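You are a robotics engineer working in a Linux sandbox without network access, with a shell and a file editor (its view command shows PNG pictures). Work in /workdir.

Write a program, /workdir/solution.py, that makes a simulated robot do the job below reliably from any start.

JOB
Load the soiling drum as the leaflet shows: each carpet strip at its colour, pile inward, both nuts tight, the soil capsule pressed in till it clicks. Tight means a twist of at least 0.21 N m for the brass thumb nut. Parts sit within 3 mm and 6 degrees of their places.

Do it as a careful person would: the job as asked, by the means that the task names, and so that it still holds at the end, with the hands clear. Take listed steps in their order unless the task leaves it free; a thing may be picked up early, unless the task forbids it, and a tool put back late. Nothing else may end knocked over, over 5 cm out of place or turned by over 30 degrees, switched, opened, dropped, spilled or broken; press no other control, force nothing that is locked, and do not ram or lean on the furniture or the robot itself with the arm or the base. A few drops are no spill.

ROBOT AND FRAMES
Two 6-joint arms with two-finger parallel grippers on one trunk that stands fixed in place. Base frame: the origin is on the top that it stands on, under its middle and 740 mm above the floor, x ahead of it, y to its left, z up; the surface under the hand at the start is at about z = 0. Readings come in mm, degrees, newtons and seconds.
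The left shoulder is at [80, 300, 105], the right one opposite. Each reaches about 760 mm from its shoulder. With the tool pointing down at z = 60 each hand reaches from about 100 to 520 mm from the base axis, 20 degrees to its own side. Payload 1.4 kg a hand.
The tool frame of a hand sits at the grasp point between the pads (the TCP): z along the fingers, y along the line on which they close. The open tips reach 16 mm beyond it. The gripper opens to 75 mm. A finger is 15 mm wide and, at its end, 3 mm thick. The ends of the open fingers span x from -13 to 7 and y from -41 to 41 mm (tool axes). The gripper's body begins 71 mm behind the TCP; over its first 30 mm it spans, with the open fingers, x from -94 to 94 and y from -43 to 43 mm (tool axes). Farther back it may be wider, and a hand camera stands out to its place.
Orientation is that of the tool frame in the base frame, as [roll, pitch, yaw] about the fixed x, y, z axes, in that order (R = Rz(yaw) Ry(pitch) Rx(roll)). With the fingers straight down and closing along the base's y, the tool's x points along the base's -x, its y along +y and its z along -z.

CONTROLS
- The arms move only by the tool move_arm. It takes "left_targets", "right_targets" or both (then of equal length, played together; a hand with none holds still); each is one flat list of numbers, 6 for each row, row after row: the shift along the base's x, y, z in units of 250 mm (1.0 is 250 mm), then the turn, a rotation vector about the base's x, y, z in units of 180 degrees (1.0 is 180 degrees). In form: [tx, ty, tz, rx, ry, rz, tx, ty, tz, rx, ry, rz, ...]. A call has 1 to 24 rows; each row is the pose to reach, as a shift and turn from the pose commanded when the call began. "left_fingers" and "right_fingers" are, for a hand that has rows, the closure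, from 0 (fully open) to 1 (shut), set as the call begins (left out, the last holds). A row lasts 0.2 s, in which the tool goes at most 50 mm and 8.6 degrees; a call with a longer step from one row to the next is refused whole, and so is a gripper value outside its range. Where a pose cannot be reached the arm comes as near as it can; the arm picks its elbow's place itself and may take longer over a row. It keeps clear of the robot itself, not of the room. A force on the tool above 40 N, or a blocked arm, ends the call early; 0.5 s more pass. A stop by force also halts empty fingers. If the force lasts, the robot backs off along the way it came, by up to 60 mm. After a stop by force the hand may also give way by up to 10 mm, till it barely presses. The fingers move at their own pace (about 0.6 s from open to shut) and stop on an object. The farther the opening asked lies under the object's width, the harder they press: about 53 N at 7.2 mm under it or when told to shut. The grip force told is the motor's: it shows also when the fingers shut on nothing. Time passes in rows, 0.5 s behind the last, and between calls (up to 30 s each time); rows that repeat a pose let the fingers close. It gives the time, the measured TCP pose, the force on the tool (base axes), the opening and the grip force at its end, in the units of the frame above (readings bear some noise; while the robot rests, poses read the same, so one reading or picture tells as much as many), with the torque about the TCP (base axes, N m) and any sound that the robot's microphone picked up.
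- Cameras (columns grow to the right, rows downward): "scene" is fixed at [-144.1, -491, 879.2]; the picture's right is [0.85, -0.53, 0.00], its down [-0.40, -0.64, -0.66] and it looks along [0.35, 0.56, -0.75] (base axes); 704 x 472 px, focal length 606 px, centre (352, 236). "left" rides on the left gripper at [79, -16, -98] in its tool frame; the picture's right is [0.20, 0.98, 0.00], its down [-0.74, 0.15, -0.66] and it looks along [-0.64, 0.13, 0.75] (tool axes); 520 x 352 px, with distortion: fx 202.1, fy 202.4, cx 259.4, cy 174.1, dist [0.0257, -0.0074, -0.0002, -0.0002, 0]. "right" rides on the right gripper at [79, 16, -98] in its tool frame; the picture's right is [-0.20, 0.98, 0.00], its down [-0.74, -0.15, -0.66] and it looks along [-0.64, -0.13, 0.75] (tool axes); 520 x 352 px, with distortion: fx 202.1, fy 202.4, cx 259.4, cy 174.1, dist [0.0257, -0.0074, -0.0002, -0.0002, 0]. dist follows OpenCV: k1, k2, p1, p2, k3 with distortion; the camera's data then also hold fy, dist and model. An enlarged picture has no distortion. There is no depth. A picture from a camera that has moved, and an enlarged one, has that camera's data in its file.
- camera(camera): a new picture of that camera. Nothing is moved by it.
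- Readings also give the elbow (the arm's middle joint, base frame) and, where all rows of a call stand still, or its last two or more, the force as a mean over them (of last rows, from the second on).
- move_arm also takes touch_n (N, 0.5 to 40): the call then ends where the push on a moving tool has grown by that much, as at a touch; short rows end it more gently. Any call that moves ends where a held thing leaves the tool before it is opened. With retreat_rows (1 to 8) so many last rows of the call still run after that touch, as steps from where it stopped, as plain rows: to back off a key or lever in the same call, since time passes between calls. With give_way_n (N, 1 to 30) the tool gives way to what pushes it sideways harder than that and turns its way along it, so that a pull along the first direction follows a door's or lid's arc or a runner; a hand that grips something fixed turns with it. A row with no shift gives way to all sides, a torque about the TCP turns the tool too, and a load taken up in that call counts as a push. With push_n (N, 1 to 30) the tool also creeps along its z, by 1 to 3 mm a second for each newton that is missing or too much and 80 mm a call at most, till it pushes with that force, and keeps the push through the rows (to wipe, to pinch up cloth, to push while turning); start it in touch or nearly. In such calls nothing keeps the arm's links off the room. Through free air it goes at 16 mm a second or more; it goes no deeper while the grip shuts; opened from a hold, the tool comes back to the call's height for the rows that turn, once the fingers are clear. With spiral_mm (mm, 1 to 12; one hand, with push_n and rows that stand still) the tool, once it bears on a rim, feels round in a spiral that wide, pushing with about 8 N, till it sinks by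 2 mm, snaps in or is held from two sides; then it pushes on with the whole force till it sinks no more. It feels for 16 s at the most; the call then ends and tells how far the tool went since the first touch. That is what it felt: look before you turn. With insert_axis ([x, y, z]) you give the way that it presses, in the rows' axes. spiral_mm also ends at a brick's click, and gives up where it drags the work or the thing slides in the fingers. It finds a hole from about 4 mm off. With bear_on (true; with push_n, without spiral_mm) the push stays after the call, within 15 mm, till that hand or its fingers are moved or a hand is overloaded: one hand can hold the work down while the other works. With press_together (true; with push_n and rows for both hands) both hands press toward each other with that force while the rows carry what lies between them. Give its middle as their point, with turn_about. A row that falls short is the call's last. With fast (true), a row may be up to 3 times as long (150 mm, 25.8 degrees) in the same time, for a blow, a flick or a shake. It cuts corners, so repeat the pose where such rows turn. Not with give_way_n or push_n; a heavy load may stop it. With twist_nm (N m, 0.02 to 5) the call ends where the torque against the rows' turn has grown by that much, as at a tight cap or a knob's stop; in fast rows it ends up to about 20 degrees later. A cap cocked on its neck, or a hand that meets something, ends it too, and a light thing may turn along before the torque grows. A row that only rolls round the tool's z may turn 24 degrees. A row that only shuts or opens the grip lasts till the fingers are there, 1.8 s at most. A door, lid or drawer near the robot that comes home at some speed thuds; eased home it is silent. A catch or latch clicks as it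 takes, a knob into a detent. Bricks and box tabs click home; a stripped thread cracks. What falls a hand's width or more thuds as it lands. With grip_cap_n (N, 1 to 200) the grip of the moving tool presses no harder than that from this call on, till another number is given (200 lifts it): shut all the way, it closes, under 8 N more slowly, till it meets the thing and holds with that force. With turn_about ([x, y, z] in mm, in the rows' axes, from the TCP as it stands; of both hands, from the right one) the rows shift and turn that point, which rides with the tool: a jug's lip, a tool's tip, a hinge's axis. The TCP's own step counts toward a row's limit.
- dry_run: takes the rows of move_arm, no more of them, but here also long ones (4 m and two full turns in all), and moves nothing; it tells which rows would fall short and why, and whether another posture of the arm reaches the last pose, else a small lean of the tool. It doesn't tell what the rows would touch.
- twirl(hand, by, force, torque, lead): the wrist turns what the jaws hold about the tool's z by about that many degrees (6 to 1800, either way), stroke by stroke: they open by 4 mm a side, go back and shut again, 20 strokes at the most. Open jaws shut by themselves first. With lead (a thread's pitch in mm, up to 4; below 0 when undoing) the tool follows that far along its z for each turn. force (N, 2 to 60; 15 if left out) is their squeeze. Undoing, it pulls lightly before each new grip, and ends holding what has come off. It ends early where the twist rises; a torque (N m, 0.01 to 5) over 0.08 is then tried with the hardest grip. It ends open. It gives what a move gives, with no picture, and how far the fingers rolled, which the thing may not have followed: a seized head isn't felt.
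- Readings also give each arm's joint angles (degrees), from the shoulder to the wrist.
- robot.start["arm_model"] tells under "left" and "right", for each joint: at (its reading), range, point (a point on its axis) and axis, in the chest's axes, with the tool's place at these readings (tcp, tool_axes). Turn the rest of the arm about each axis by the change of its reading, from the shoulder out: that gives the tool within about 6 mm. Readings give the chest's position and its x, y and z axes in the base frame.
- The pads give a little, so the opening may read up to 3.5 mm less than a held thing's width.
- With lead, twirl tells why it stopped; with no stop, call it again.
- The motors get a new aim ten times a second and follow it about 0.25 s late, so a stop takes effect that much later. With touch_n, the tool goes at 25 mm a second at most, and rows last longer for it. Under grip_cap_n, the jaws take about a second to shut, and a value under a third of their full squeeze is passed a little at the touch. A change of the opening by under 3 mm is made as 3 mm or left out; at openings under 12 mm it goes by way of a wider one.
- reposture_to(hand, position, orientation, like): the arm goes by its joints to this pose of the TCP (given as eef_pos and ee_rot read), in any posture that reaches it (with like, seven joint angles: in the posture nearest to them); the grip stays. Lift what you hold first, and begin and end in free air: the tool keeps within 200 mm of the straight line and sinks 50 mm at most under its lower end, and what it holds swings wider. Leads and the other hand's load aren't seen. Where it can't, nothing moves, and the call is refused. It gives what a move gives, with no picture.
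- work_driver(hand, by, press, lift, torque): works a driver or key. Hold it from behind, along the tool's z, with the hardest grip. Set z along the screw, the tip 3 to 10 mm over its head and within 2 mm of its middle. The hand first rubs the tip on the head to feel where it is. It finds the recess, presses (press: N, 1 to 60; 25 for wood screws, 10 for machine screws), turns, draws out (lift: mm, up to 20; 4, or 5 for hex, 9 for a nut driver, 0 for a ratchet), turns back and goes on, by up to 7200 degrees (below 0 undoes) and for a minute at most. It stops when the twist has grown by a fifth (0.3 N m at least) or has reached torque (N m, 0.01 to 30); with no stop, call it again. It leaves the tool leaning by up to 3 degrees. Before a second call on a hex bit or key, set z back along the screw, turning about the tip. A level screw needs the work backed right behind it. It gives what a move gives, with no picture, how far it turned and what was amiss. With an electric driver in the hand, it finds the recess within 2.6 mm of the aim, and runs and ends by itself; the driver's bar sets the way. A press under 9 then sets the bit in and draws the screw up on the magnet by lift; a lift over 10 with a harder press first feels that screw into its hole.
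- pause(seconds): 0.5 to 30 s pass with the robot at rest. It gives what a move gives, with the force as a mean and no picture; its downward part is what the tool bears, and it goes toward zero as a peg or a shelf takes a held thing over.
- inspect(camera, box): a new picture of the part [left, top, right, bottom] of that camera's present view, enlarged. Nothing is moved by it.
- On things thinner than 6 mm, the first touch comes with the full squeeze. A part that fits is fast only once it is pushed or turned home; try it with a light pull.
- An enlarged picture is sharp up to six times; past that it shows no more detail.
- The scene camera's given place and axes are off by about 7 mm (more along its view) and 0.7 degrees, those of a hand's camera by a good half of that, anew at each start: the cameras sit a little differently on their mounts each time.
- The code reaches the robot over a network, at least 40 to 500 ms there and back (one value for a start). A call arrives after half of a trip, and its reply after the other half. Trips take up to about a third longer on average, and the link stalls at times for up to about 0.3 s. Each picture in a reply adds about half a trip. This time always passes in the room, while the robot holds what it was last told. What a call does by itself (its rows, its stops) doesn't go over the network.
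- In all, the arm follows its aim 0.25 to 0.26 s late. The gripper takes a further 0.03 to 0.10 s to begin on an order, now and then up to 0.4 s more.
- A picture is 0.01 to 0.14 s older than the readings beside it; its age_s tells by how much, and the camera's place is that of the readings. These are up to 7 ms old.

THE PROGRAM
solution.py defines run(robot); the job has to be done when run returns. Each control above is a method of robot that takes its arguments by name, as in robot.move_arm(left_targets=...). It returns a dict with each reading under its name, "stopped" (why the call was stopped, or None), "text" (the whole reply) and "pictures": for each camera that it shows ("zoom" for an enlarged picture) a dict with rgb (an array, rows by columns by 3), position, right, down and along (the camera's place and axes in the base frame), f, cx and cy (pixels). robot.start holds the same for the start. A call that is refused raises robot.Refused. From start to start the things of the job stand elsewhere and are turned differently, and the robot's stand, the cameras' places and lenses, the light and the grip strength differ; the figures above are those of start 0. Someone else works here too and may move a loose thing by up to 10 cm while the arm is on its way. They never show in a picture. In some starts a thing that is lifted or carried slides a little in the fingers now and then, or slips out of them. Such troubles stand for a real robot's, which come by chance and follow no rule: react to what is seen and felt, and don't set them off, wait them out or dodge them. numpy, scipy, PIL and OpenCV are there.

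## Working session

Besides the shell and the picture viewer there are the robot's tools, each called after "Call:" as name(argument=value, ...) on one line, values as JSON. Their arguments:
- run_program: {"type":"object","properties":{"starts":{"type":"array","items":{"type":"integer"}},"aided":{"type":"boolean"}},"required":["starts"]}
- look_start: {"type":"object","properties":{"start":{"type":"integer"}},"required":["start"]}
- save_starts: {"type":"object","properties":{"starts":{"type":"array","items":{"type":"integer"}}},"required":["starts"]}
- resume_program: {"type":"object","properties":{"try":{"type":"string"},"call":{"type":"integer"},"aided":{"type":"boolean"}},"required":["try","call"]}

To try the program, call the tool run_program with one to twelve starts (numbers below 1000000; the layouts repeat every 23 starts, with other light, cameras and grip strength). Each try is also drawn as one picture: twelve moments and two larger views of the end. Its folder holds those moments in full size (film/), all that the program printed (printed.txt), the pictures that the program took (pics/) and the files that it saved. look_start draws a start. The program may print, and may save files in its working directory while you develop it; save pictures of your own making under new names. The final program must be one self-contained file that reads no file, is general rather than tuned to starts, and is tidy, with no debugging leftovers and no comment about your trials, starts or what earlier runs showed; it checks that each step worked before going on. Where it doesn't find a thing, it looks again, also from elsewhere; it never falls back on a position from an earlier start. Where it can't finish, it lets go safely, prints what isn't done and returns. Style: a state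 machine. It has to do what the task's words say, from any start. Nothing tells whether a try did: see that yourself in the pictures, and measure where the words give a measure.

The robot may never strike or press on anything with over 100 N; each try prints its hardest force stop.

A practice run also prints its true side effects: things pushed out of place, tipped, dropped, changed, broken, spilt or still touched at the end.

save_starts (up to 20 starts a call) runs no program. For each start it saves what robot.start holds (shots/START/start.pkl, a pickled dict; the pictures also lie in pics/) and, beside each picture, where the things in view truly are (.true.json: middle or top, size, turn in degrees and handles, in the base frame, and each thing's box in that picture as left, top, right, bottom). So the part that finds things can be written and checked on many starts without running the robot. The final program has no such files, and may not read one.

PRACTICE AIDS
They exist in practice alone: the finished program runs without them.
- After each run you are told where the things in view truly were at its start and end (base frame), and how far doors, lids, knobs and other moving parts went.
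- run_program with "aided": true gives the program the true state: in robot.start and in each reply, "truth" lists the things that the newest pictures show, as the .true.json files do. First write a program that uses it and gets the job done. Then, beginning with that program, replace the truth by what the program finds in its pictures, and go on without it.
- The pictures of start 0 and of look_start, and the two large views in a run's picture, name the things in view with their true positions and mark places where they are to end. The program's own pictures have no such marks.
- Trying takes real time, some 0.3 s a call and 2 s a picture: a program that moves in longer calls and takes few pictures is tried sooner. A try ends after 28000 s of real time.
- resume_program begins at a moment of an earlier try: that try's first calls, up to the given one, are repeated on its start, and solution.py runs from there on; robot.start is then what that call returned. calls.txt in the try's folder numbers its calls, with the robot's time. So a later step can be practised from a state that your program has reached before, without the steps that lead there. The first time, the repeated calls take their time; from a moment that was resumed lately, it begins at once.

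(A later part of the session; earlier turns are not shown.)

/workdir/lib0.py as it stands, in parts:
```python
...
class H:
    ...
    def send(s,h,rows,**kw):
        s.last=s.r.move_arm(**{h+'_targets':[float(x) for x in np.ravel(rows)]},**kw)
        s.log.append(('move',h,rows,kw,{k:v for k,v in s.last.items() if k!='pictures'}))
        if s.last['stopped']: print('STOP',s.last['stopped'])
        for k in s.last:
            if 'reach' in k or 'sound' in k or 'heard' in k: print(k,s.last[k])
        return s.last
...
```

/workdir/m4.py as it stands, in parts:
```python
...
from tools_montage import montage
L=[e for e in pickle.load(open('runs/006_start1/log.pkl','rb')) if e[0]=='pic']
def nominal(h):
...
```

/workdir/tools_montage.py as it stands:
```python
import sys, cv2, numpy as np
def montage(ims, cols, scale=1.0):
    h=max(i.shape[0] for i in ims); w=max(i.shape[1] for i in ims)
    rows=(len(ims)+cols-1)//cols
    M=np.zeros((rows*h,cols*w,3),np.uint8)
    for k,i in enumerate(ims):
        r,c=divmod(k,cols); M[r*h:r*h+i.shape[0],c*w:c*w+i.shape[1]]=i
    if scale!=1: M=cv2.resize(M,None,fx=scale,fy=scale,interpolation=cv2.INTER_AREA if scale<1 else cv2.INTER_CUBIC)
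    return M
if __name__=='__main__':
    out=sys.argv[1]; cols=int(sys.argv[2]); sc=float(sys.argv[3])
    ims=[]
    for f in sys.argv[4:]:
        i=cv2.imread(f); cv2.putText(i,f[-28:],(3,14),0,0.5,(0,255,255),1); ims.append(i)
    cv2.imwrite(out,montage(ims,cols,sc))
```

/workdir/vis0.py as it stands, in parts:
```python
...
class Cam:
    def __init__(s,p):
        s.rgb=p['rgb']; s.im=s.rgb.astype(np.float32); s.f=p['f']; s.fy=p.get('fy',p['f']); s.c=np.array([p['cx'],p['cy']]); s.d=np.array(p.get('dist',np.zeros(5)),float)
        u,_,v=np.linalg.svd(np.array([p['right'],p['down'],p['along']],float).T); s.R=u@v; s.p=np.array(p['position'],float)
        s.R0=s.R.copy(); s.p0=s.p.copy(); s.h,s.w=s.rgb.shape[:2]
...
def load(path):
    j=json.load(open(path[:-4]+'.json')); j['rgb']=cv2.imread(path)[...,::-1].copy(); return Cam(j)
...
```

View /workdir/v/a.png

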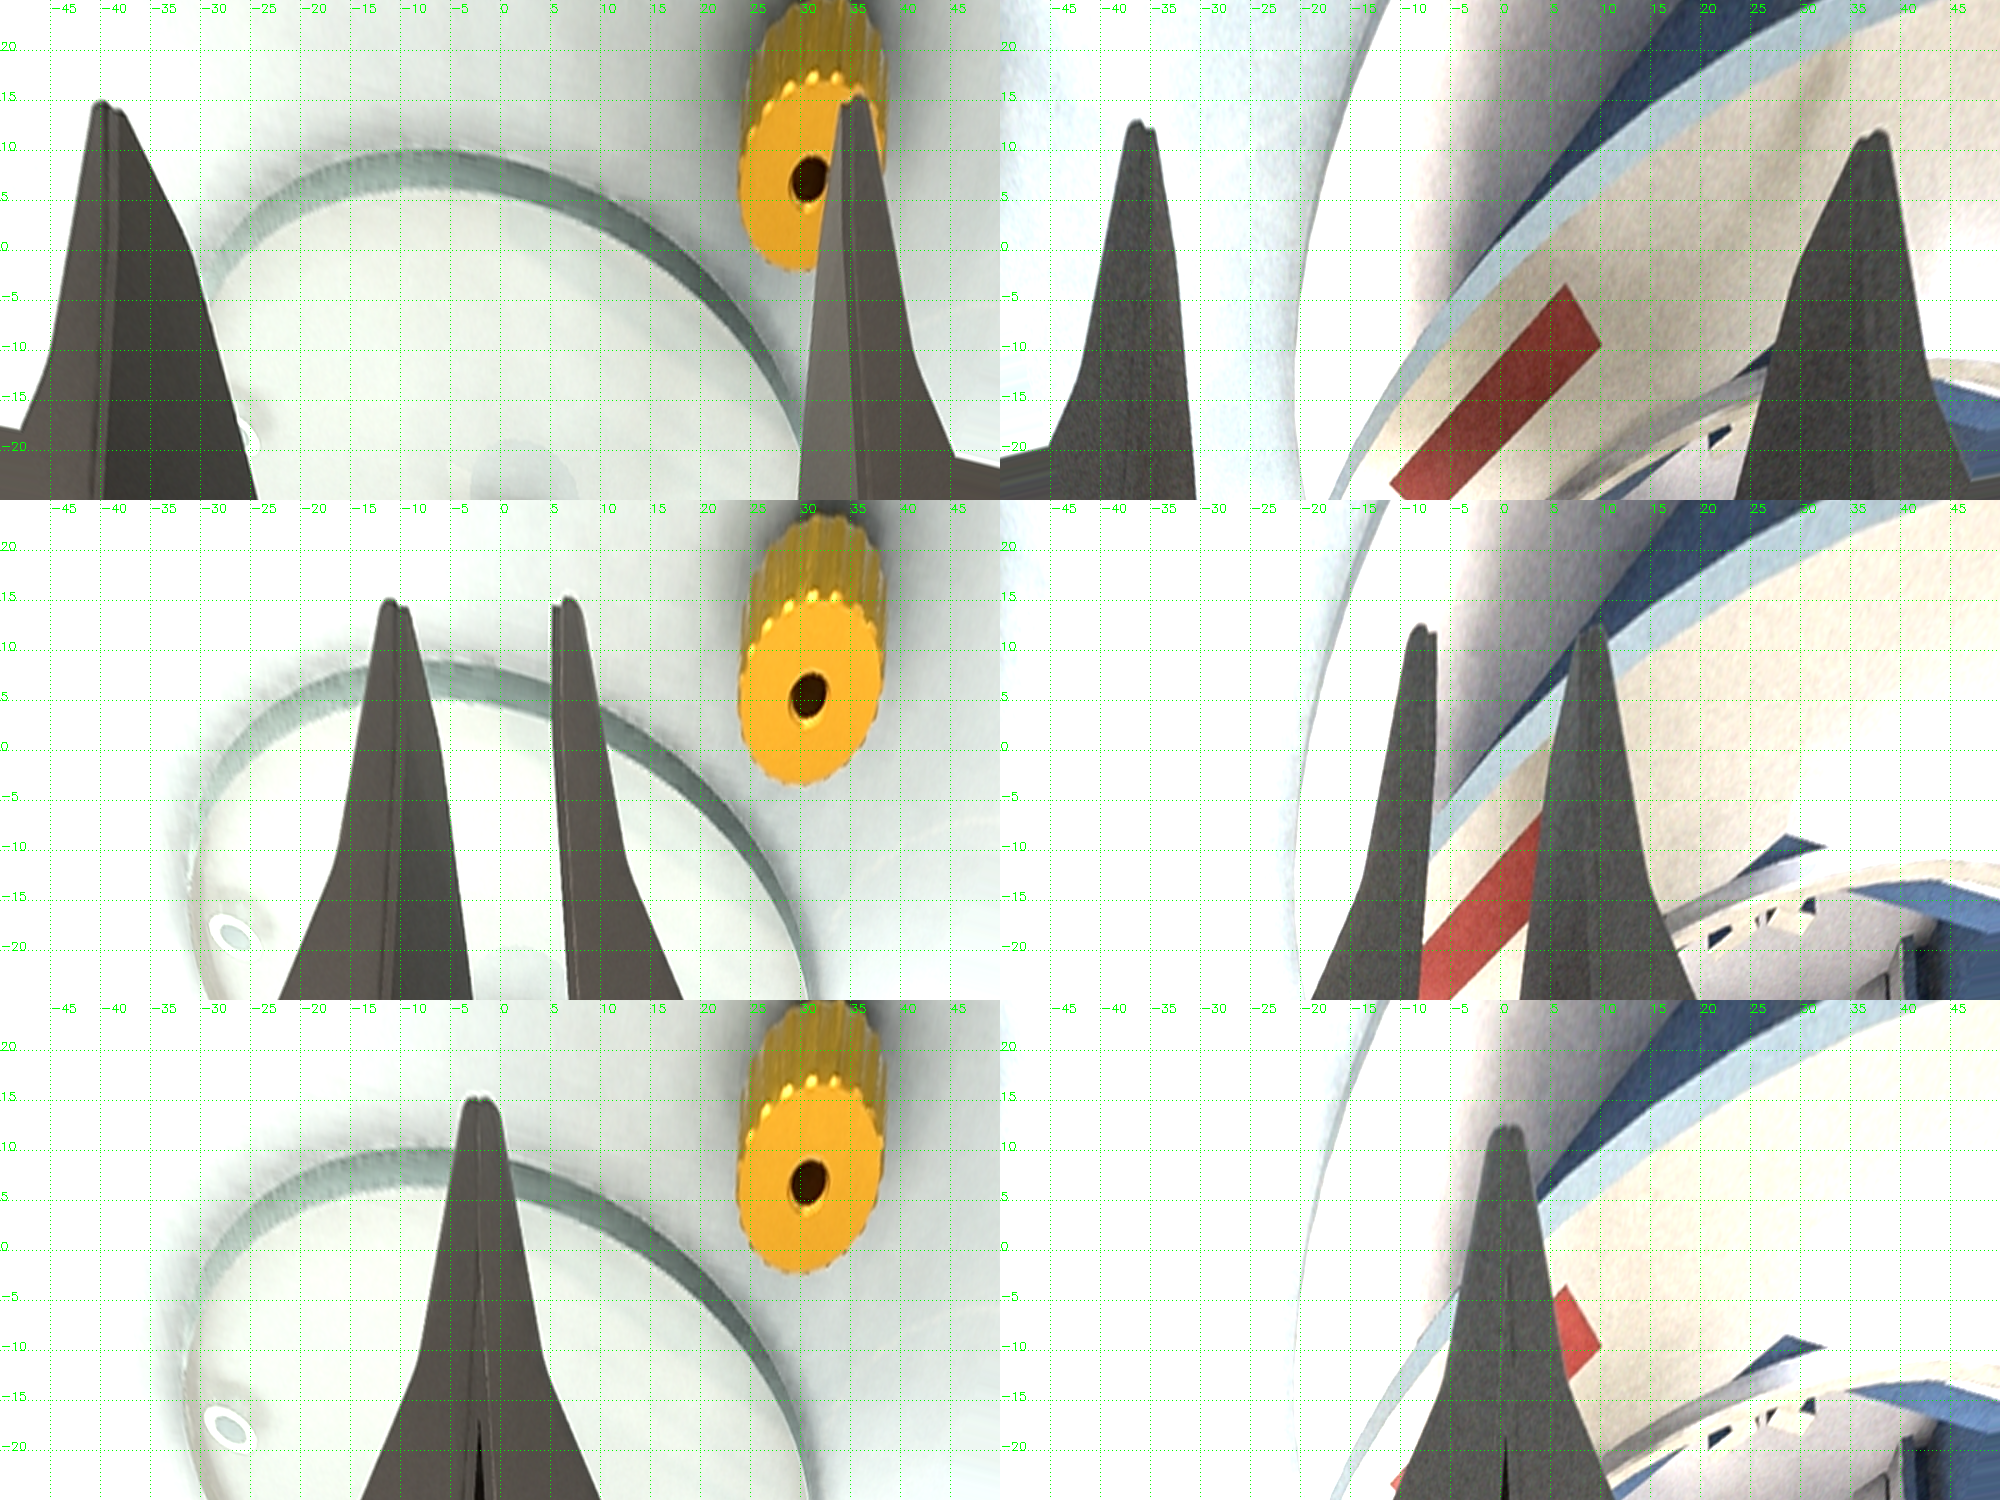

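```bash
mkdir -p /workdir/src; cd /workdir/src; cat > 10_geometry.py <<'E'
import cv2
import numpy as np
from scipy.optimize import least_squares
from scipy.spatial.transform import Rotation

# Lengths are in mm, angles in degrees, poses are 4 x 4 matrices.
# The world frame is the base frame, pinned to the drum once that has been found.

inv = np.linalg.inv
norm = np.linalg.norm
UP = np.array([0.0, 0.0, 1.0])


class Trouble(Exception):
    """A step did not work as planned."""


# ---------------------------------------------------------------- geometry

def pose(shift=(0, 0, 0), turn=(0, 0, 0)):
    """The pose with this origin and this rotation vector."""
    T = np.eye(4)
    T[:3, :3] = cv2.Rodrigues(np.radians(np.asarray(turn, float)))[0]
    T[:3, 3] = shift
    return T


def rx(angle):
    return pose(turn=(angle, 0, 0))


def ry(angle):
    return pose(turn=(0, angle, 0))


def rz(angle):
    return pose(turn=(0, 0, angle))


def at(x=0.0, y=0.0, z=0.0):
    return pose((x, y, z))


def turn_of(R):
    return Rotation.from_matrix(R[:3, :3]).as_rotvec(degrees=True)


def gap(A, B):
    """Shift and turn, in world axes, that take pose A to pose B."""
    return np.r_[B[:3, 3] - A[:3, 3], turn_of(B[:3, :3] @ A[:3, :3].T)]


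def nudged(T, step):
    """T shifted, and turned about its own origin, in world axes."""
    out = pose(turn=step[3:]) @ T
    out[:3, 3] = T[:3, 3] + step[:3]
    return out


def apply(T, points):
    return np.asarray(points, float) @ T[:3, :3].T + T[:3, 3]


def unit(v):
    v = np.asarray(v, float)
    return v / (norm(v, axis=-1, keepdims=True) + 1e-12)


def wrap(angle, period=360.0):
    return (angle + period / 2) % period - period / 2


def bearing(v):
    return np.degrees(np.arctan2(v[1], v[0]))


def heading(angle):
    return np.array([np.cos(np.radians(angle)), np.sin(np.radians(angle)), 0.0])


def tilt_of(T):
    return np.degrees(np.arccos(np.clip(abs(T[2, 2]), 0, 1)))


def upright(T):
    """T with its z axis set straight up."""
    return pose(T[:3, 3]) @ rz(bearing(T[:3, 0]))


def grid(*axes):
    return np.stack(np.meshgrid(*axes, indexing="ij"), -1).reshape(-1, len(axes))


def span(half, step):
    n = int(np.ceil(half / step))
    return np.arange(-n, n + 1) * float(step)


FINGERS_DOWN = ry(180)
E
cat > 20_vision.py <<'E'
# ---------------------------------------------------------------- pictures and outlines
# An outline is an array of edge samples in a thing's own frame. Each row holds a point, the
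# edge's direction, a direction to its inner side, and the colour that grows toward that side.

ANY = (0, 0, 0)
RED = (1, -1, 0)
YELLOW = (0.5, 0.5, -1)
WARM = (1, 0, -1)
GREEN = (-1, 1, 0)
BLUE = (-1, 0, 1)
DARK = (-0.33, -0.33, -0.33)
PALE = (0.33, 0.33, 0.33)


def samples(points, along, inward, colour):
    return np.hstack(np.broadcast_arrays(*[np.atleast_2d(np.asarray(a, float))
                                           for a in (points, along, inward, colour)]))


def placed(T, outline):
    R = T[:3, :3].T
    return samples(apply(T, outline[:, :3]), outline[:, 3:6] @ R, outline[:, 6:9] @ R, outline[:, 9:])


def line(a, b, inward, colour, count):
    a, b = np.array(a, float), np.array(b, float)
    return samples(np.linspace(a, b, count), unit(b - a), inward, colour)


def spokes(count):
    return np.array([heading(a) for a in (np.arange(count) + 0.5) * 360 / count])


def circle(radius, z, colour, count, hollow=False):
    out = spokes(count)
    return samples(out * radius + UP * z, np.cross(UP, out), out if hollow else -out, colour)


def cylinder(eye, radius, bottom, top, colour, count, hollow=False, sides=0):
    """The silhouette of an upright cylinder, or of a bore, from an eye above it."""
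    out = spokes(count)
    facing = (out @ eye > radius) != hollow
    rim = circle(radius, top, colour, count, hollow)
    rim[facing, 2] = bottom
    parts = [rim]
    if sides and norm(eye[:2]) > 2 * radius:
        for way in (-1, 1):
            n = heading(bearing(eye) + way * np.degrees(np.arccos(radius / norm(eye[:2]))))
            parts.append(line(n * radius + UP * (bottom + 2), n * radius + UP * (top - 2), -n, colour, sides))
    return np.vstack(parts)


def ball(eye, middle, radius, colour, count):
    ray = unit(eye - middle)
    a = unit(np.cross(ray, (0.1, 1, 0)))
    out = spokes(count)[:, :2] @ np.array([a, np.cross(ray, a)])
    sine = radius / norm(eye - middle)
    return samples(middle + radius * (out * np.sqrt(1 - sine ** 2) + ray * sine), np.cross(ray, out), -out, colour)


class View:
    """A picture with the pose of its camera."""

    def __init__(self, picture, T=None):
        self.image = picture["rgb"].astype(np.float32)
        self.size = np.array(self.image.shape[1::-1])
        self.f = np.array([picture["f"], picture.get("fy", picture["f"])])
        self.centre = np.array([picture["cx"], picture["cy"]]) - 0.5
        self.dist = np.array(picture.get("dist", np.zeros(5)), float)
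        if T is None:
            axes = np.array([picture["right"], picture["down"], picture["along"]]).T
            T = pose(picture["position"], turn_of(axes))
        self.T = T

    @property
    def eye(self):
        return self.T[:3, 3]

    def project(self, points):
        local = (np.asarray(points, float) - self.eye) @ self.T[:3, :3]
        xy = local[..., :2] / np.maximum(local[..., 2:], 1.0)
        r2 = np.minimum((xy ** 2).sum(-1, keepdims=True), 3.5)
        return xy * (1 + self.dist[0] * r2 + self.dist[1] * r2 ** 2) * self.f + self.centre

    def rays(self, pixels):
        xy = (np.atleast_2d(pixels) - self.centre) / self.f
        r2 = (xy ** 2).sum(-1, keepdims=True)
        xy = xy / (1 + self.dist[0] * r2 + self.dist[1] * r2 ** 2)
        return np.c_[xy, np.ones(len(xy))] @ self.T[:3, :3].T

    def on_level(self, pixels, z):
        """Where the rays through these pixels meet the height z."""
        rays = self.rays(pixels)
        return self.eye + rays * ((z - self.eye[2]) / np.minimum(rays[:, 2], -1e-3))[:, None]

    def scale(self, point):
        """Pixels to the millimetre at this point."""
        return self.f[0] / max((np.asarray(point) - self.eye) @ self.T[:3, 2], 1.0)

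    def inside(self, pixels, margin=3):
        return ((pixels >= margin) & (pixels <= self.size - 1 - margin)).all(-1)

    def read(self, pixels, image=None, how=cv2.INTER_LINEAR):
        """The picture's values at these pixels."""
        image = self.image if image is None else image
        flat = np.clip(pixels, -9, 9999).reshape(-1, 2).astype(np.float32)
        block = np.resize(flat, (len(flat) // 512 + 1, 512, 2))
        values = cv2.remap(image, block, None, how, borderMode=cv2.BORDER_REPLICATE)
        return values.reshape(-1, *image.shape[2:])[:len(flat)].reshape(pixels.shape[:-1] + image.shape[2:])

    def normals(self, outline):
        """Pixels and inward picture normals of an outline in world axes."""
        pixels = self.project(outline[:, :3])
        along = unit(self.project(outline[:, :3] + 0.1 * outline[:, 3:6]) - pixels)
        normal = along[:, ::-1] * (1, -1)
        inward = self.project(outline[:, :3] + 0.1 * outline[:, 6:9]) - pixels
        return pixels, normal * np.where((normal * inward).sum(1) < 0, -1, 1)[:, None]

    def edges(self, outline, reach, contrast):
        """The best edge within reach pixels of each sample: seen, found, its pixel, its normal."""
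        pixels, normal = self.normals(outline)
        steps = span(reach + 1.5, 0.5)
        across = pixels[:, None] + normal[:, None] * steps[None, :, None]
        along = (normal[:, ::-1] * (1, -1))[:, None]
        profile = np.mean([self.read(across + along * k, how=cv2.INTER_CUBIC) for k in (-1.5, -0.5, 0.5, 1.5)], 0)
        rise = strength(profile[:, 4:] - profile[:, :-4], outline[:, None, 9:])
        steps = steps[2:-2]
        peak = (rise[:, 1:-1] >= rise[:, :-2]) & (rise[:, 1:-1] >= rise[:, 2:]) & (rise[:, 1:-1] > contrast)
        merit = np.where(peak, np.sqrt(np.abs(rise[:, 1:-1])) / (1 + (steps[1:-1] / reach) ** 2), 0)
        best = merit.argmax(1) + 1
        before, top, after = (rise[np.arange(len(best)), best + k] for k in (-1, 0, 1))
        offset = steps[best] + 0.25 * (before - after) / np.minimum(before - 2 * top + after, -1e-6)
        seen = self.inside(pixels)
        return seen, seen & peak.any(1), pixels + normal * offset[:, None], normal


def strength(change, colour):
    return np.where(colour.any(-1), (change * colour).sum(-1), norm(change, axis=-1) * 0.6)


def search(view, shape, poses, step):
    """The one of these poses at which the shape's outline lies best on the picture's edges."""
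    poses = np.array(poses)
    middle = poses[len(poses) // 2]
    outline = shape(apply(inv(middle), view.eye))
    blur = max(0.8, 0.5 * step * view.scale(middle[:3, 3]))
    smooth = cv2.GaussianBlur(view.image, (0, 0), blur)
    slope_x = cv2.Sobel(smooth, cv2.CV_32F, 1, 0, scale=blur * 2.5 / 8)
    slope_y = cv2.Sobel(smooth, cv2.CV_32F, 0, 1, scale=blur * 2.5 / 8)
    scores = []
    for batch in np.array_split(poses, len(poses) // 500 + 1):
        def pixels_of(points):
            return view.project(points @ batch[:, :3, :3].transpose(0, 2, 1) + batch[:, None, :3, 3])
        pixels = pixels_of(outline[:, :3])
        normal = unit(pixels_of(outline[:, :3] + outline[:, 3:6]) - pixels)[..., ::-1] * (1, -1)
        inward = pixels_of(outline[:, :3] + 0.1 * outline[:, 6:9]) - pixels
        normal *= np.sign((normal * inward).sum(-1, keepdims=True))
        change = view.read(pixels, slope_x) * normal[..., :1] + view.read(pixels, slope_y) * normal[..., 1:]
        scores.append((np.tanh(strength(change, outline[:, 9:]) / 30) * view.inside(pixels)).mean(1))
    return poses[np.concatenate(scores).argmax()]


def around(T, step, x=0, y=0, z=0, yaws=(0,)):
    """Poses on a grid round T, in its own axes."""
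    shifts = grid(span(x, step), span(y, step), span(z, step))
    out = []
    for yaw in yaws:
        batch = np.tile(T @ rz(yaw), (len(shifts), 1, 1))
        batch[:, :3, 3] = apply(T, shifts)
        out.append(batch)
    return np.concatenate(out)


class Fit:
    """A pose fitted to the edges in one or more pictures, held to a guess by its spread."""

    def __init__(self, sights, guess, spread, reaches=(2.0, 1.0, 0.5), start=None, contrast=8):
        self.T = guess if start is None else start
        firmness = 1 / np.array(spread, float) ** 2
        for reach in reaches:
            matches = [self._match(view, shape, reach, contrast) for view, shape in sights]
            for _ in range(4):
                rows, errors, widths = (np.concatenate(a) for a in zip(*[self._errors(*m[1:]) for m in matches]))
                weights = 1 / (1 + (errors / widths) ** 2) ** 2
                off = inv(guess) @ self.T
                self.information = (rows.T * weights) @ rows + np.diag(firmness)
                pull = (rows.T * weights) @ errors + firmness * np.r_[off[:3, 3], turn_of(off)]
                step = -np.linalg.solve(self.information, pull)
                self.T = self.T @ pose(step[:3], step[3:])
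        self.hits = int((np.abs(errors) < 1.5 * widths).sum())
        self.share = self.hits / max(sum(m[0] for m in matches), 1)

    def _match(self, view, shape, reach, contrast):
        outline = shape(apply(inv(self.T), view.eye))
        reach = max(1.5, reach * view.scale(apply(self.T, outline[:, :3].mean(0))))
        seen, found, pixels, normals = view.edges(placed(self.T, outline), reach, contrast)
        return seen.sum(), view, outline[found, :3], pixels[found], normals[found], 0.2 + reach / 4

    def _errors(self, view, points, pixels, normals, width):
        def error(shift):
            return ((view.project(apply(self.T, points + shift)) - pixels) * normals).sum(1)
        errors = error(0)
        slope = np.stack([(error(0.01 * axis) - errors) / 0.01 for axis in np.eye(3)], 1)
        return np.c_[slope, np.radians(np.cross(points, slope))], errors, np.full(len(errors), width)

    def doubt(self, point=(0, 0, 0)):
        """How far this point of the thing would be off if the edges were off by a pixel."""
        lever = np.c_[np.eye(3), np.radians(np.cross(np.eye(3), point)).T]
        return float(np.sqrt(np.trace(lever @ inv(self.information) @ lever.T)))
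E
cd /workdir; cat > devlib.py <<'E'
import glob, pickle, sys, os
def source(parts=None):
    return '\n\n'.join(open(f).read() for f in sorted(glob.glob('/workdir/src/[0-9]*.py')))
exec(compile(source(),'core','exec'),globals())
np.set_printoptions(precision=2,suppress=True,linewidth=170)
from tools_montage import montage
def save(path,rgb): cv2.imwrite(path,np.ascontiguousarray(np.clip(rgb,0,255).astype(np.uint8)[...,::-1]))
def draw(view,outline=None,sc=2,col=(0,255,0),im=None,gain=1,pts=None):
    if im is None: im=cv2.resize(np.clip(view.image*gain,0,255).astype(np.uint8),None,fx=sc,fy=sc,interpolation=cv2.INTER_CUBIC)
    P=outline[:,:3] if outline is not None else pts
    if P is not None:
      for u in view.project(P):
        if np.abs(u).max()<2000: cv2.circle(im,tuple(np.round(((u+.5)*sc-.5)*16).astype(int)),14,col,-1,cv2.LINE_AA,4)
    return im
def show(view,shape,T,**k): return draw(view,placed(T,shape(apply(inv(T),view.eye))),**k)
E
cat > m5.py <<'E'
from devlib import *
L=[e for e in pickle.load(open('runs/006_start1/log.pkl','rb')) if e[0]=='pic']
def mount(h):
    s=1 if h=='left' else -1
    a=unit([-.643,.1335*s,.7541]); r=unit([.2033*s,.9791,0]); return pose([78.6,-16.4*s,-97.8],turn_of(np.c_[r,np.cross(a,r),a]))
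def fing(w,g):
    def shape(eye):
        o=[]
        for s in(-1,1):
            y=lambda d:s*(w/2+d)
            o+=[line((7,y(g[0]),12),(7,y(g[1]),-9),(0,-s,0),DARK,14),line((7,y(g[2]),-14),(7,y(g[3]),-24),(0,-s,0),DARK,8),line((7,y(1.5),15.6),(7,y(2.1),15.6),(0,0,-1),DARK,4)]
        return np.vstack(o)
    return shape
g=np.array([3.45,7.0,8.5,12.6])
for it in range(3):
  D=[]
  ims=[]
  for h in('right','left'):
    S=[(View(e[4],mount(h)),fing(e[5][h+'_width'],g)) for e in L if e[3]=='fing' and e[1]==h][:3]
    T=search(*S[0],around(np.eye(4),1.5,9,9,9),1.5)
    f=Fit(S,np.eye(4),[5,5,5,.5,.5,.5],(2,1,.5,.3),start=T); print(h,T[:3,3],f.T[:3,3],turn_of(f.T),f.share, (inv(f.T)@mount(h))[:3,3]-mount(h)[:3,3])
    for v,sh in S:
        o=placed(f.T,sh(None)); seen,ok,u,n=v.edges(o,2,8); d=((u-v.project(o[:,:3]))*n).sum(1)/v.scale([7,0,0]); d[~ok]=np.nan
        D.append(d.reshape(2,-1)); ims.append(show(v,sh,f.T,sc=1))
        if it==2: print(np.nanmean(D[-1][:,:14],1),np.nanmean(D[-1][:,14:22],1),np.nanmean(D[-1][:,22:],1))
  d=np.nanmedian(np.vstack(D),0); a=np.polyfit(np.linspace(0,1,14),d[:14],1); b=np.polyfit(np.linspace(0,1,8),d[14:22],1)
  g-=[a[1],a.sum(),b[1],b.sum()]; print(g)
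save('v/a.png',montage(ims,3))
for h in('left','right'):
  O=[]
  for s in range(23):
    st=pickle.load(open(f'shots/{s}/start.pkl','rb')); v=View(st['pictures'][h],mount(h)); sh=fing(75,g)
    T=search(v,sh,around(np.eye(4),1.5,9,9,9),1.5); f=Fit([(v,sh)],np.eye(4),[5,5,5,.5,.5,.5],(2,1,.5,.3),start=T); O.append(np.r_[f.T[:3,3],f.share])
  O=np.array(O); print(h,np.median(O,0),O.std(0),np.abs(O).max(0),O[:,3].min())
E
python3 m5.py 2>&1 | grep -v Warn
```

```text
right [-4.5 -3.   7.5] [-2.74 -2.71  3.98] [ 0.02 -0.11 -0.19] 0.9865771812080537 [ 2.49  2.93 -4.14]
left [-4.5  1.5  4.5] [-4.15  1.57  3.48] [-0.57 -0.53  0.1 ] 0.9666666666666667 [ 3.17 -0.71 -4.42]
[ 3.41  7.06  8.48 12.62]
right [-4.5 -3.   7.5] [-2.77 -2.72  4.04] [ 0.04 -0.1  -0.18] 1.0 [ 2.53  2.9  -4.19]
left [-4.5  1.5  4.5] [-4.18  1.58  3.55] [-0.58 -0.52  0.09] 0.9733333333333334 [ 3.22 -0.69 -4.48]
[ 3.41  7.08  8.47 12.63]
right [-4.5 -3.   7.5] [-2.78 -2.72  4.06] [ 0.04 -0.09 -0.18] 1.0 [ 2.56  2.9  -4.2 ]
[-0.01  0.01] [-0.03 -0.  ] [ 0.05 -0.03]
[0.02 0.  ] [0.01 0.06] [ 0.03 -0.01]
[-0.02 -0.11] [-0.02 -0.01] [ 0.02 -0.01]
left [-4.5  1.5  4.5] [-4.2   1.58  3.57] [-0.58 -0.52  0.09] 0.9733333333333334 [ 3.25 -0.69 -4.49]
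[ 0.01 -0.02] [-0.02  0.05] [-0.    0.05]
[0.01 0.02] [ 0.03 -0.  ] [0.01 0.03]
[-0.09 -0.03] [-0.03 -0.03] [0.01 0.26]
[ 3.41  7.09  8.48 12.63]
left [-1.26  0.18 -1.05  0.92] [2.55 2.41 2.91 0.09] [6.42 6.15 4.8  1.  ] 0.6730769230769231
right [-2.56 -1.28  0.13  0.98] [3.75 2.84 4.48 0.02] [ 7.05  5.49 10.32  1.  ] 0.9038461538461539
```

```bash
cd /workdir/src; cat > 40_arm.py <<'E'
# ---------------------------------------------------------------- arms

JOINTS = [0, 1, 3, 4, 5, 6]
FULL_OPENING = 75.0
FINGERTIP = 16.0


def rodrigues(axis, angles):
    """Rotations about one axis, one for each angle."""
    K = np.cross(np.eye(3), axis)
    a = np.radians(angles)[:, None, None]
    return np.eye(3) + np.sin(a) * K + (1 - np.cos(a)) * (K @ K)


class Chain:
    """An arm's kinematics as the robot tells them."""

    def __init__(self, model, chest):
        self.home = np.array(model["at"])[JOINTS]
        self.limits = np.array(model["range"])[JOINTS]
        self.points = np.array(model["point"])[JOINTS] + chest
        self.axes = unit(np.array(model["axis"])[JOINTS])
        self.tool = pose(np.array(model["tcp"]) + chest, turn_of(np.array(model["tool_axes"]).T))

    def forward(self, q):
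        """Tool poses and Jacobians for rows of joint angles."""
        T = np.tile(np.eye(4), (len(q), 1, 1))
        axes, points = [], []
        for i, (axis, point) in enumerate(zip(self.axes, self.points)):
            axes.append(T[:, :3, :3] @ axis)
            points.append(T[:, :3, :3] @ point + T[:, :3, 3])
            link = np.tile(np.eye(4), (len(q), 1, 1))
            link[:, :3, :3] = rodrigues(axis, q[:, i] - self.home[i])
            link[:, :3, 3] = point - link[:, :3, :3] @ point
            T = T @ link
        T = T @ self.tool
        axes, points = np.stack(axes, 2), np.stack(points, 2)
        return T, np.concatenate([np.radians(np.cross(axes, T[:, :3, 3:] - points, axis=1)), axes], 1)

    def solve(self, target, q, forward=None):
        """Joint angles for a pose, searched from q, or None."""
        for _ in range(30):
            T, J = (a[0] for a in (forward or self.forward)(q[None]))
            error = gap(T, target)
            if np.abs(error).max() < 0.01:
                return q
            step = np.linalg.solve(J.T @ J + 1e-3 * np.eye(6), J.T @ error)
            q = q + step * min(1, 25 / np.abs(step).max())
        return None


class Arm:
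    """One arm. Its poses are true ones: the readings corrected by what its camera has seen."""

    # Spread of the error terms: joint offsets, stand, tool offset, camera turn, sag and play.
    SPREAD = np.r_[[2.0] * 6, [15.0] * 3, [1.2] * 3, [1.2] * 3, [0.5] * 3, [0.3] * 4, [0.15] * 6]

    def __init__(self, rig, side):
        self.rig, self.side = rig, side
        start = rig.reply
        self.chain = Chain(start["arm_model"][side], np.array(start["chest position"]))
        self.foot = self.chain.points[0] * (1, 1, 0)
        self.terms = np.zeros(len(self.SPREAD))
        self.sightings = []
        self.fix = np.eye(4)
        self.play = np.zeros(6)
        self.q = self.chain.home
        self.update()
        self.mount = inv(self.reading) @ View(start["pictures"][side]).T

    # ---- readings and the error model

    def update(self):
        reply = self.rig.reply
        turn = Rotation.from_euler("xyz", reply[self.side + "_ee_rot"], degrees=True)
        self.reading = pose(reply[self.side + "_eef_pos"], turn.as_rotvec(degrees=True))
        q = np.array(reply[self.side + "_joint angles"])[JOINTS]
        refined = self.chain.solve(self.reading, q)
        q = q if refined is None else refined
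        self.play = np.clip(self.play + (q - self.q) / 0.15, -1, 1)
        self.q = q
        self.width = reply[self.side + "_width"]
        self.force = np.array(reply[self.side + "_wrist_force"])

    def model(self, q, play=0.0, terms=None):
        """True tool poses, and Jacobians, for rows of joint readings."""
        terms = self.terms if terms is None else terms
        J = self.chain.forward(q)[1]
        sag = J[:, 2] * np.r_[0, terms[18:22], 0]
        T = self.chain.forward(q + terms[:6] + sag + terms[22:] * play)[0]
        stand = pose(self.foot + terms[6:9], terms[9:12]) @ pose(-self.foot)
        return stand @ T @ pose(terms[12:15]), J

    def lens(self, terms=None):
        """The camera's pose in the tool frame."""
        turn = (self.terms if terms is None else terms)[15:18]
        return pose((6, 0, 5), turn) @ pose((-6, 0, -5)) @ self.mount

    @property
    def tool(self):
        return self.fix @ self.model(self.q[None], self.play)[0][0]

    @property
    def camera(self):
        return self.tool @ self.lens()

    def sighted(self, camera, learn):
        """Take the camera's true pose, as found from the drum, for this posture."""
        if learn and all(np.abs(self.q - q).max() > 3 for q, _, _ in self.sightings):
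            self.sightings.append((self.q, self.play, camera))
            self.calibrate()
        self.fix = camera @ inv(self.model(self.q[None], self.play)[0][0] @ self.lens())

    def calibrate(self):
        q, play, cameras = (np.array(a) for a in zip(*self.sightings))
        focus = inv(self.mount) @ at(z=50)

        def misfit(terms):
            off = inv(cameras @ focus) @ self.model(q, play, terms)[0] @ self.lens(terms) @ focus
            turn = Rotation.from_matrix(off[:, :3, :3]).as_rotvec(degrees=True)
            error = np.c_[off[:, :3, 3] / 0.4, turn / 0.2]
            return np.r_[(error / (1 + (error / 4) ** 2) ** 0.25).ravel(), terms / self.SPREAD]

        self.terms = least_squares(misfit, self.terms, x_scale=self.SPREAD, max_nfev=8).x

    # ---- planning

    def joints_for(self, target, margin=2.5, near=None):
        """The joint readings at which the tool truly has this pose, or None."""
        if near is None:
            near = self.chain.home.copy()
            azimuth = bearing(target[:3, 3] - self.foot)
            near[0] += azimuth * self.chain.axes[0, 2]
            near[5] += wrap(bearing(-target[:3, 0]) - azimuth) * np.sign(self.chain.axes[5, 2])
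        q = self.chain.solve(inv(self.fix) @ target, near, self.model)
        low, high = self.chain.limits.T
        return q if q is not None and (q > low + margin).all() and (q < high - margin).all() else None

    def reaches(self, *targets, margin=2.5):
        return all(self.joints_for(T, margin) is not None for T in targets)

    def azimuth(self, point):
        return bearing(np.asarray(point) - self.foot)

    def leaned(self, point, yaw, lean):
        """The pose at point with the fingers down, turned by yaw, leaning away from the shoulder."""
        return pose(point, -lean * heading(self.azimuth(point) + 90)) @ rz(yaw) @ FINGERS_DOWN

    def raised(self, T, z):
        """T taken to the height z, with as little extra lean as the wrist needs."""
        for lean in range(0, 61, 3):
            high = nudged(T, np.r_[0, 0, z - T[2, 3], -lean * heading(self.azimuth(T[:3, 3]) + 90)])
            if self.reaches(high, margin=4):
                return high
        raise Trouble("the %s arm cannot reach over the place" % self.side)

    # ---- moving

    def send(self, rows, **options):
        """Play rows of shifts and turns, counted from the present command."""
        rows = np.asarray(rows, float) / ([250.0] * 3 + [180.0] * 3)
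        return self.rig.call("move_arm", **{self.side + "_targets": rows.ravel().tolist()}, **options)

    def follow(self, joints, **options):
        """Pass through these joint readings. True if nothing stopped the arm."""
        path = self.chain.forward(np.array(joints))[0]
        origin = self.chain.forward(self.q[None])[0][0]
        for first in range(0, len(path), 23):
            part = path[first:first + 23]
            if self.send([gap(origin, T) for T in [*part, part[-1]]], **options)["stopped"]:
                return False
            origin = part[-1]
        return True

    def travel(self, *targets, stride=38.0):
        """Swing by the joints through these poses."""
        joints, q = [], self.q
        for target in targets:
            goal = self.joints_for(target, 1.0)
            if goal is None:
                raise Trouble("a pose is out of the %s arm's reach" % self.side)
            fine = np.linspace(q, goal, 41)
            path = self.chain.forward(fine)[0]
            steps = np.array([gap(a, b) for a, b in zip(path, path[1:])])
            pace = np.maximum(norm(steps[:, :3], axis=1) / stride, norm(steps[:, 3:], axis=1) / 7.5).max()
            joints += list(np.linspace(q, goal, int(pace * 40) + 2)[1:])
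            q = goal
        far = norm(gap(self.tool, targets[-1])[:3]) > 100
        if not self.follow(joints):
            raise Trouble("the %s arm was stopped on its way" % self.side)
        if far:
            self.fix = np.eye(4)

    def glide(self, target, stride=15.0, **options):
        """Go to a pose in a straight line. True if nothing stopped the arm."""
        now = self.fix @ self.model(self.q[None])[0][0]
        step = gap(self.tool, target)
        count = int(max(norm(step[:3]) / stride, norm(step[3:]) / 5)) + 1
        joints = [self.q]
        for i in range(1, count + 1):
            joints.append(self.joints_for(nudged(now, step * i / count), -1.0, joints[-1]))
            if joints[-1] is None:
                raise Trouble("a line is out of the %s arm's reach" % self.side)
        return self.follow(joints[1:], **options)

    def settle(self, target, within=1.0, tries=4):
        """Glide to a pose and take out what friction leaves, by the readings."""
        for i in range(tries):
            error = gap(self.tool, target)
            if norm(error[:3]) < within and norm(error[3:]) < 0.6 * within:
                break
            if not self.glide(nudged(self.tool, error * (0.75 if i else 1.0))):
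                raise Trouble("the %s hand met something" % self.side)

    def shift(self, step, **options):
        return self.glide(nudged(self.tool, np.r_[step, 0, 0, 0]), **options)

    def grip(self, opening, force=200.0):
        closure = float(np.clip(1 - opening / FULL_OPENING, 0, 1))
        self.send(np.zeros((5, 6)), grip_cap_n=force, **{self.side + "_fingers": closure})
        return self.width

    # ---- looking

    def look(self, points=None, most=5.0):
        """A picture of the hand's camera, enlarged round these points if there are any."""
        plain = View(self.rig.first_pictures[self.side], self.camera)
        return View(self.rig.picture(self.side, plain, points, most), self.camera)


class Rig:
    """The robot: its calls, its arms and its fixed camera."""

    def __init__(self, robot):
        self.robot = robot
        self.reply = robot.start
        self.first_pictures = robot.start["pictures"]
        self.scene = View(self.first_pictures["scene"])
        self.left, self.right = Arm(self, "left"), Arm(self, "right")

    def call(self, name, **arguments):
        try:
            self.reply = getattr(self.robot, name)(**arguments)
        except self.robot.Refused as refusal:
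            raise Trouble("%s was refused: %s" % (name, refusal))
        self.left.update()
        self.right.update()
        return self.reply

    def picture(self, camera, plain, points, most):
        if points is not None:
            pixels = np.clip(plain.project(points), 0, plain.size)
            low, high = pixels.min(0), pixels.max(0)
            zoom = min(most, (plain.size / (high - low + 1)).min())
            if zoom > 1.2:
                half = plain.size / zoom / 2
                middle = np.clip((low + high) / 2, half, plain.size - half)
                box = np.round(np.r_[middle - half, middle + half]).astype(int).tolist()
                return self.robot.inspect(camera=camera, box=box)["pictures"]["zoom"]
        return self.robot.camera(camera=camera)["pictures"][camera]

    def overlook(self, points):
        """A picture of the fixed camera, enlarged round these points."""
        return View(self.picture("scene", self.scene, points, 6.0), self.scene.T)
E
cat > 30_things.py <<'E'
# ---------------------------------------------------------------- the parts' shapes

FLANGE_Z, FLANGE_R, MARK_R = 78.0, 98.0, 85.6
FLOOR_Z, WALL_R = 6.0, 57.5
STUD_R, STUD_TOP = 86.5, 122.0


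def finger_shape(opening):
    def shape(eye):
        parts = []
        for way in (-1, 1):
            def point(thickness, z):
                return 6, way * (opening / 2 + thickness), z
            parts += [line(point(3.4, 12), point(7.1, -9), (0, -way, 0), DARK, 14),
                      line(point(8.5, -14), point(12.6, -24), (0, -way, 0), DARK, 8),
                      line(point(1.5, 15.6), point(2.1, 15.6), -UP, DARK, 4)]
        return np.vstack(parts)
    return shape


def drum_outline():
    """The flange's rim and its six marks. The drum's x axis points at a cream mark."""
    parts = [circle(FLANGE_R, FLANGE_Z, ANY, 72)]
    for k in range(6):
        colour = RED if k % 2 else YELLOW
        for way in (-1, 1):
            sides = [line((5 * way, -14.5, 0), (5 * way, 14.5, 0), (-way, 0, 0), colour, 10),
                     line((-3, 17 * way, 0), (3, 17 * way, 0), (0, -way, 0), colour, 4)]
            parts.append(placed(rz(60 * k) @ at(MARK_R, 0, FLANGE_Z), np.vstack(sides)))
    return np.vstack(parts)


DRUM_OUTLINE = drum_outline()


def drum_shape(eye):
    return DRUM_OUTLINE


# ---------------------------------------------------------------- finding things by colour

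HUES = {"red": (-22, 11), "orange": (8, 29), "yellow": (29, 64), "green": (85, 170)}


def colour_mask(view, name, saturation=0.42, value=45):
    hsv = cv2.cvtColor(cv2.GaussianBlur(view.image, (0, 0), 0.8), cv2.COLOR_RGB2HSV)
    low, high = HUES[name]
    return ((hsv[..., 0] - low) % 360 < high - low) & (hsv[..., 1] > saturation) & (hsv[..., 2] > value)


def blobs(view, mask, z, least, most):
    """The mask's patches as points at the height z, those with a face between least and most mm2."""
    count, labels, stats, middles = cv2.connectedComponentsWithStats(mask.astype(np.uint8))
    found = []
    for i in range(1, count):
        middle = view.on_level(middles[i], z)[0]
        face = stats[i, cv2.CC_STAT_AREA] / view.scale(middle) ** 2
        if least < face < most and stats[i, cv2.CC_STAT_AREA] > 8 and on_bench(middle):
            found.append(view.on_level(np.argwhere(labels == i)[:, ::-1], z))
    return found


def on_bench(point):
    """Whether a point lies in the part of the top that the arms can work on."""
    return 20 < point[0] < 600 and min(norm(point[:2] - (60, 300)), norm(point[:2] - (60, -300))) < 600


def find_drum(view):
    """Each red patch may be a mark; the drum is where rim and marks then fit."""
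    fits = []
    for patch in blobs(view, colour_mask(view, "red"), FLANGE_Z, 90, 600):
        middle = patch.mean(0)
        across = bearing(np.linalg.eigh(np.cov(patch[:, :2].T))[1][:, 0])
        for yaw in (across, across + 180):
            mark = at(*middle[:2]) @ rz(yaw)
            poses = [mark @ rz(a) @ at(MARK_R, 0, z) for a in span(9, 1.5) for z in (0,)]
            start = search(view, drum_shape, poses, 4.0)
            fits.append(Fit([(view, drum_shape)], start, (20, 20, 15, 3, 3, 10), (8, 5, 3, 1.5, 1)))
    fits = [fit for fit in fits if fit.share > 0.5 and fit.hits > 100]
    return max(fits, key=lambda fit: fit.hits).T if fits else None
E
sed -i 's/poses = \[mark @ rz(a) @ at(MARK_R, 0, z) for a in span(9, 1.5) for z in (0,)\]/poses = [mark @ rz(a) @ at(MARK_R) for a in span(9, 1.5)]/' 30_things.py
cd /workdir; cat > t1.py <<'E'
from devlib import *
import time
for s in range(23):
    st=pickle.load(open(f'shots/{s}/start.pkl','rb')); v=View(st['pictures']['scene']); t=time.time(); T=find_drum(v)
    print(s,None if T is None else (T[:3,3],turn_of(T)),round(time.time()-t,2))
L=[e for e in pickle.load(open('runs/005_start1/log.pkl','rb')) if e[0]=='pic' and e[2] is None]
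for e in L:
    T=find_drum(View(e[4])); print(e[1],None if T is None else (T[:3,3],turn_of(T)))
E
python3 t1.py
```

```text
0 (array([299.82, 118.96,   0.48]), array([   0.47,    0.2 , -119.9 ])) 0.11
1 (array([291.68, 109.82,  -0.01]), array([  -0.13,    0.27, -120.44])) 0.1
2 (array([297.08,  83.98,  12.53]), array([   0.03,   -0.74, -120.01])) 0.11
3 (array([286.61, 125.53,   4.69]), array([  -0.13,    0.59, -119.36])) 0.11
4 (array([295.7 ,  98.23,  -5.23]), array([  -0.6 ,    0.28, -120.23])) 0.09
5 (array([296.42, 106.92, -10.48]), array([  -0.74,   -0.49, -120.17])) 0.09
6 (array([317.15, 121.54,   6.31]), array([   1.  ,   -0.12, -120.6 ])) 0.12
7 (array([298.25, 104.55,  -6.95]), array([  -0.34,   -0.45, -119.9 ])) 0.08
8 (array([282.42, 118.39,   0.21]), array([  -0.22,    0.11, -118.87])) 0.12
9 (array([302.88, 118.87,  10.72]), array([   0.59,    0.4 , -120.15])) 0.08
10 (array([293.76, 113.59,  -0.13]), array([  -0.17,    0.28, -120.5 ])) 0.12
11 (array([298.95, 112.47,   8.06]), array([  -0.5 ,    0.03, -120.47])) 0.06
12 (array([259.6 ,  98.  ,  -7.77]), array([  -1.15,    0.24, -119.64])) 0.17
13 (array([292.91, 114.11,  -4.58]), array([  -0.01,   -0.33, -119.82])) 0.03
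14 (array([304.39, 115.4 ,  -6.42]), array([   0.03,    0.12, -120.42])) 0.09
15 (array([274.21, 110.37,  -9.12]), array([  -1.18,    0.78, -119.57])) 0.09
16 (array([301.97, 124.94,   7.01]), array([   0.55,    0.53, -119.55])) 0.09
17 (array([283.58, 105.16,  -2.49]), array([  -0.47,    0.36, -120.43])) 0.12
18 (array([280.89, 110.28,  15.29]), array([   0.33,    0.27, -119.03])) 0.1
19 (array([288.26,  98.94,  -3.5 ]), array([   0.28,   -0.15, -119.95])) 0.16
20 (array([324.57, 122.91,  15.51]), array([   1.86,    0.85, -120.45])) 0.09
21 (array([295.73, 114.23,  -3.4 ]), array([   0.46,    0.09, -119.32])) 0.08
22 None 0.11
left (array([309.03,  97.25,  -1.26]), array([   2.01,   -3.49, -121.72]))
left (array([306.11,  98.48,  -3.52]), array([   1.77,   -3.32, -121.75]))
left (array([304.8 ,  97.29,  -1.88]), array([-1.49, -2.58, -1.86]))
left (array([302.33,  90.7 ,  -0.85]), array([   1.09,   -3.9 , -121.82]))
left (array([297.  ,  87.71,   0.96]), array([   0.23,   -4.25, -121.84]))
left (array([304.06, 102.93,  -1.96]), array([ -2.99,  -0.41, 118.46]))
left (array([301.76, 105.03,  -1.46]), array([-0.78, -2.1 , -1.63]))
left (array([297.74, 104.98,  -0.34]), array([ -2.19,  -0.17, 118.31]))
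left (array([305.12,  92.86,  -0.82]), array([   1.78,   -3.87, -121.7 ]))
left (array([307.74, 102.61,  -0.64]), array([   2.65,   -2.63, -121.38]))
left (array([303.12, 106.64,   0.99]), array([-0.22, -2.3 , -1.37]))
left (array([301.57,  86.53,   3.9 ]), array([   0.72,   -4.18, -121.68]))
left (array([306.5 ,  95.61,   0.73]), array([-1.82, -2.52, -1.44]))
left (array([304.09, 104.17,  -1.53]), array([-0.91, -2.31, -1.49]))
left None
left (array([307.65,  98.29,   1.45]), array([   1.66,   -2.91, -121.34]))
left (array([311.61,  98.11,  -1.1 ]), array([   2.61,   -3.74, -121.26]))
left None
left (array([303.67,  94.53,   1.25]), array([   1.75,   -3.58, -121.68]))
left (array([306.88, 108.79,  -4.24]), array([ -2.98,  -1.6 , 118.43]))
left (array([305.85, 110.82,  -5.28]), array([   3.5 ,   -1.34, -121.63]))
right (array([300.08, 118.28,   3.92]), array([  0.21,  -0.8 , 118.76]))
right (array([293.59, 118.95,   5.05]), array([  -0.18,    3.43, -120.66]))
right (array([291.85, 116.76,   4.7 ]), array([  -0.26,    3.6 , -120.45]))
right (array([290.21, 121.07,   4.2 ]), array([ 2.27,  1.69, -0.54]))
right (array([289.56, 120.57,   4.16]), array([  3.22,  -1.36, 119.35]))
right (array([291.48, 115.74,   4.51]), array([ 2.54,  1.72, -0.62]))
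right (array([293.8 , 119.34,   5.8 ]), array([ 2.25,  1.5 , -0.51]))
right (array([290.7 , 120.14,   6.47]), array([  -0.23,    3.25, -120.44]))
right (array([293.3 , 119.42,   5.44]), array([  -0.12,    3.59, -120.47]))
```

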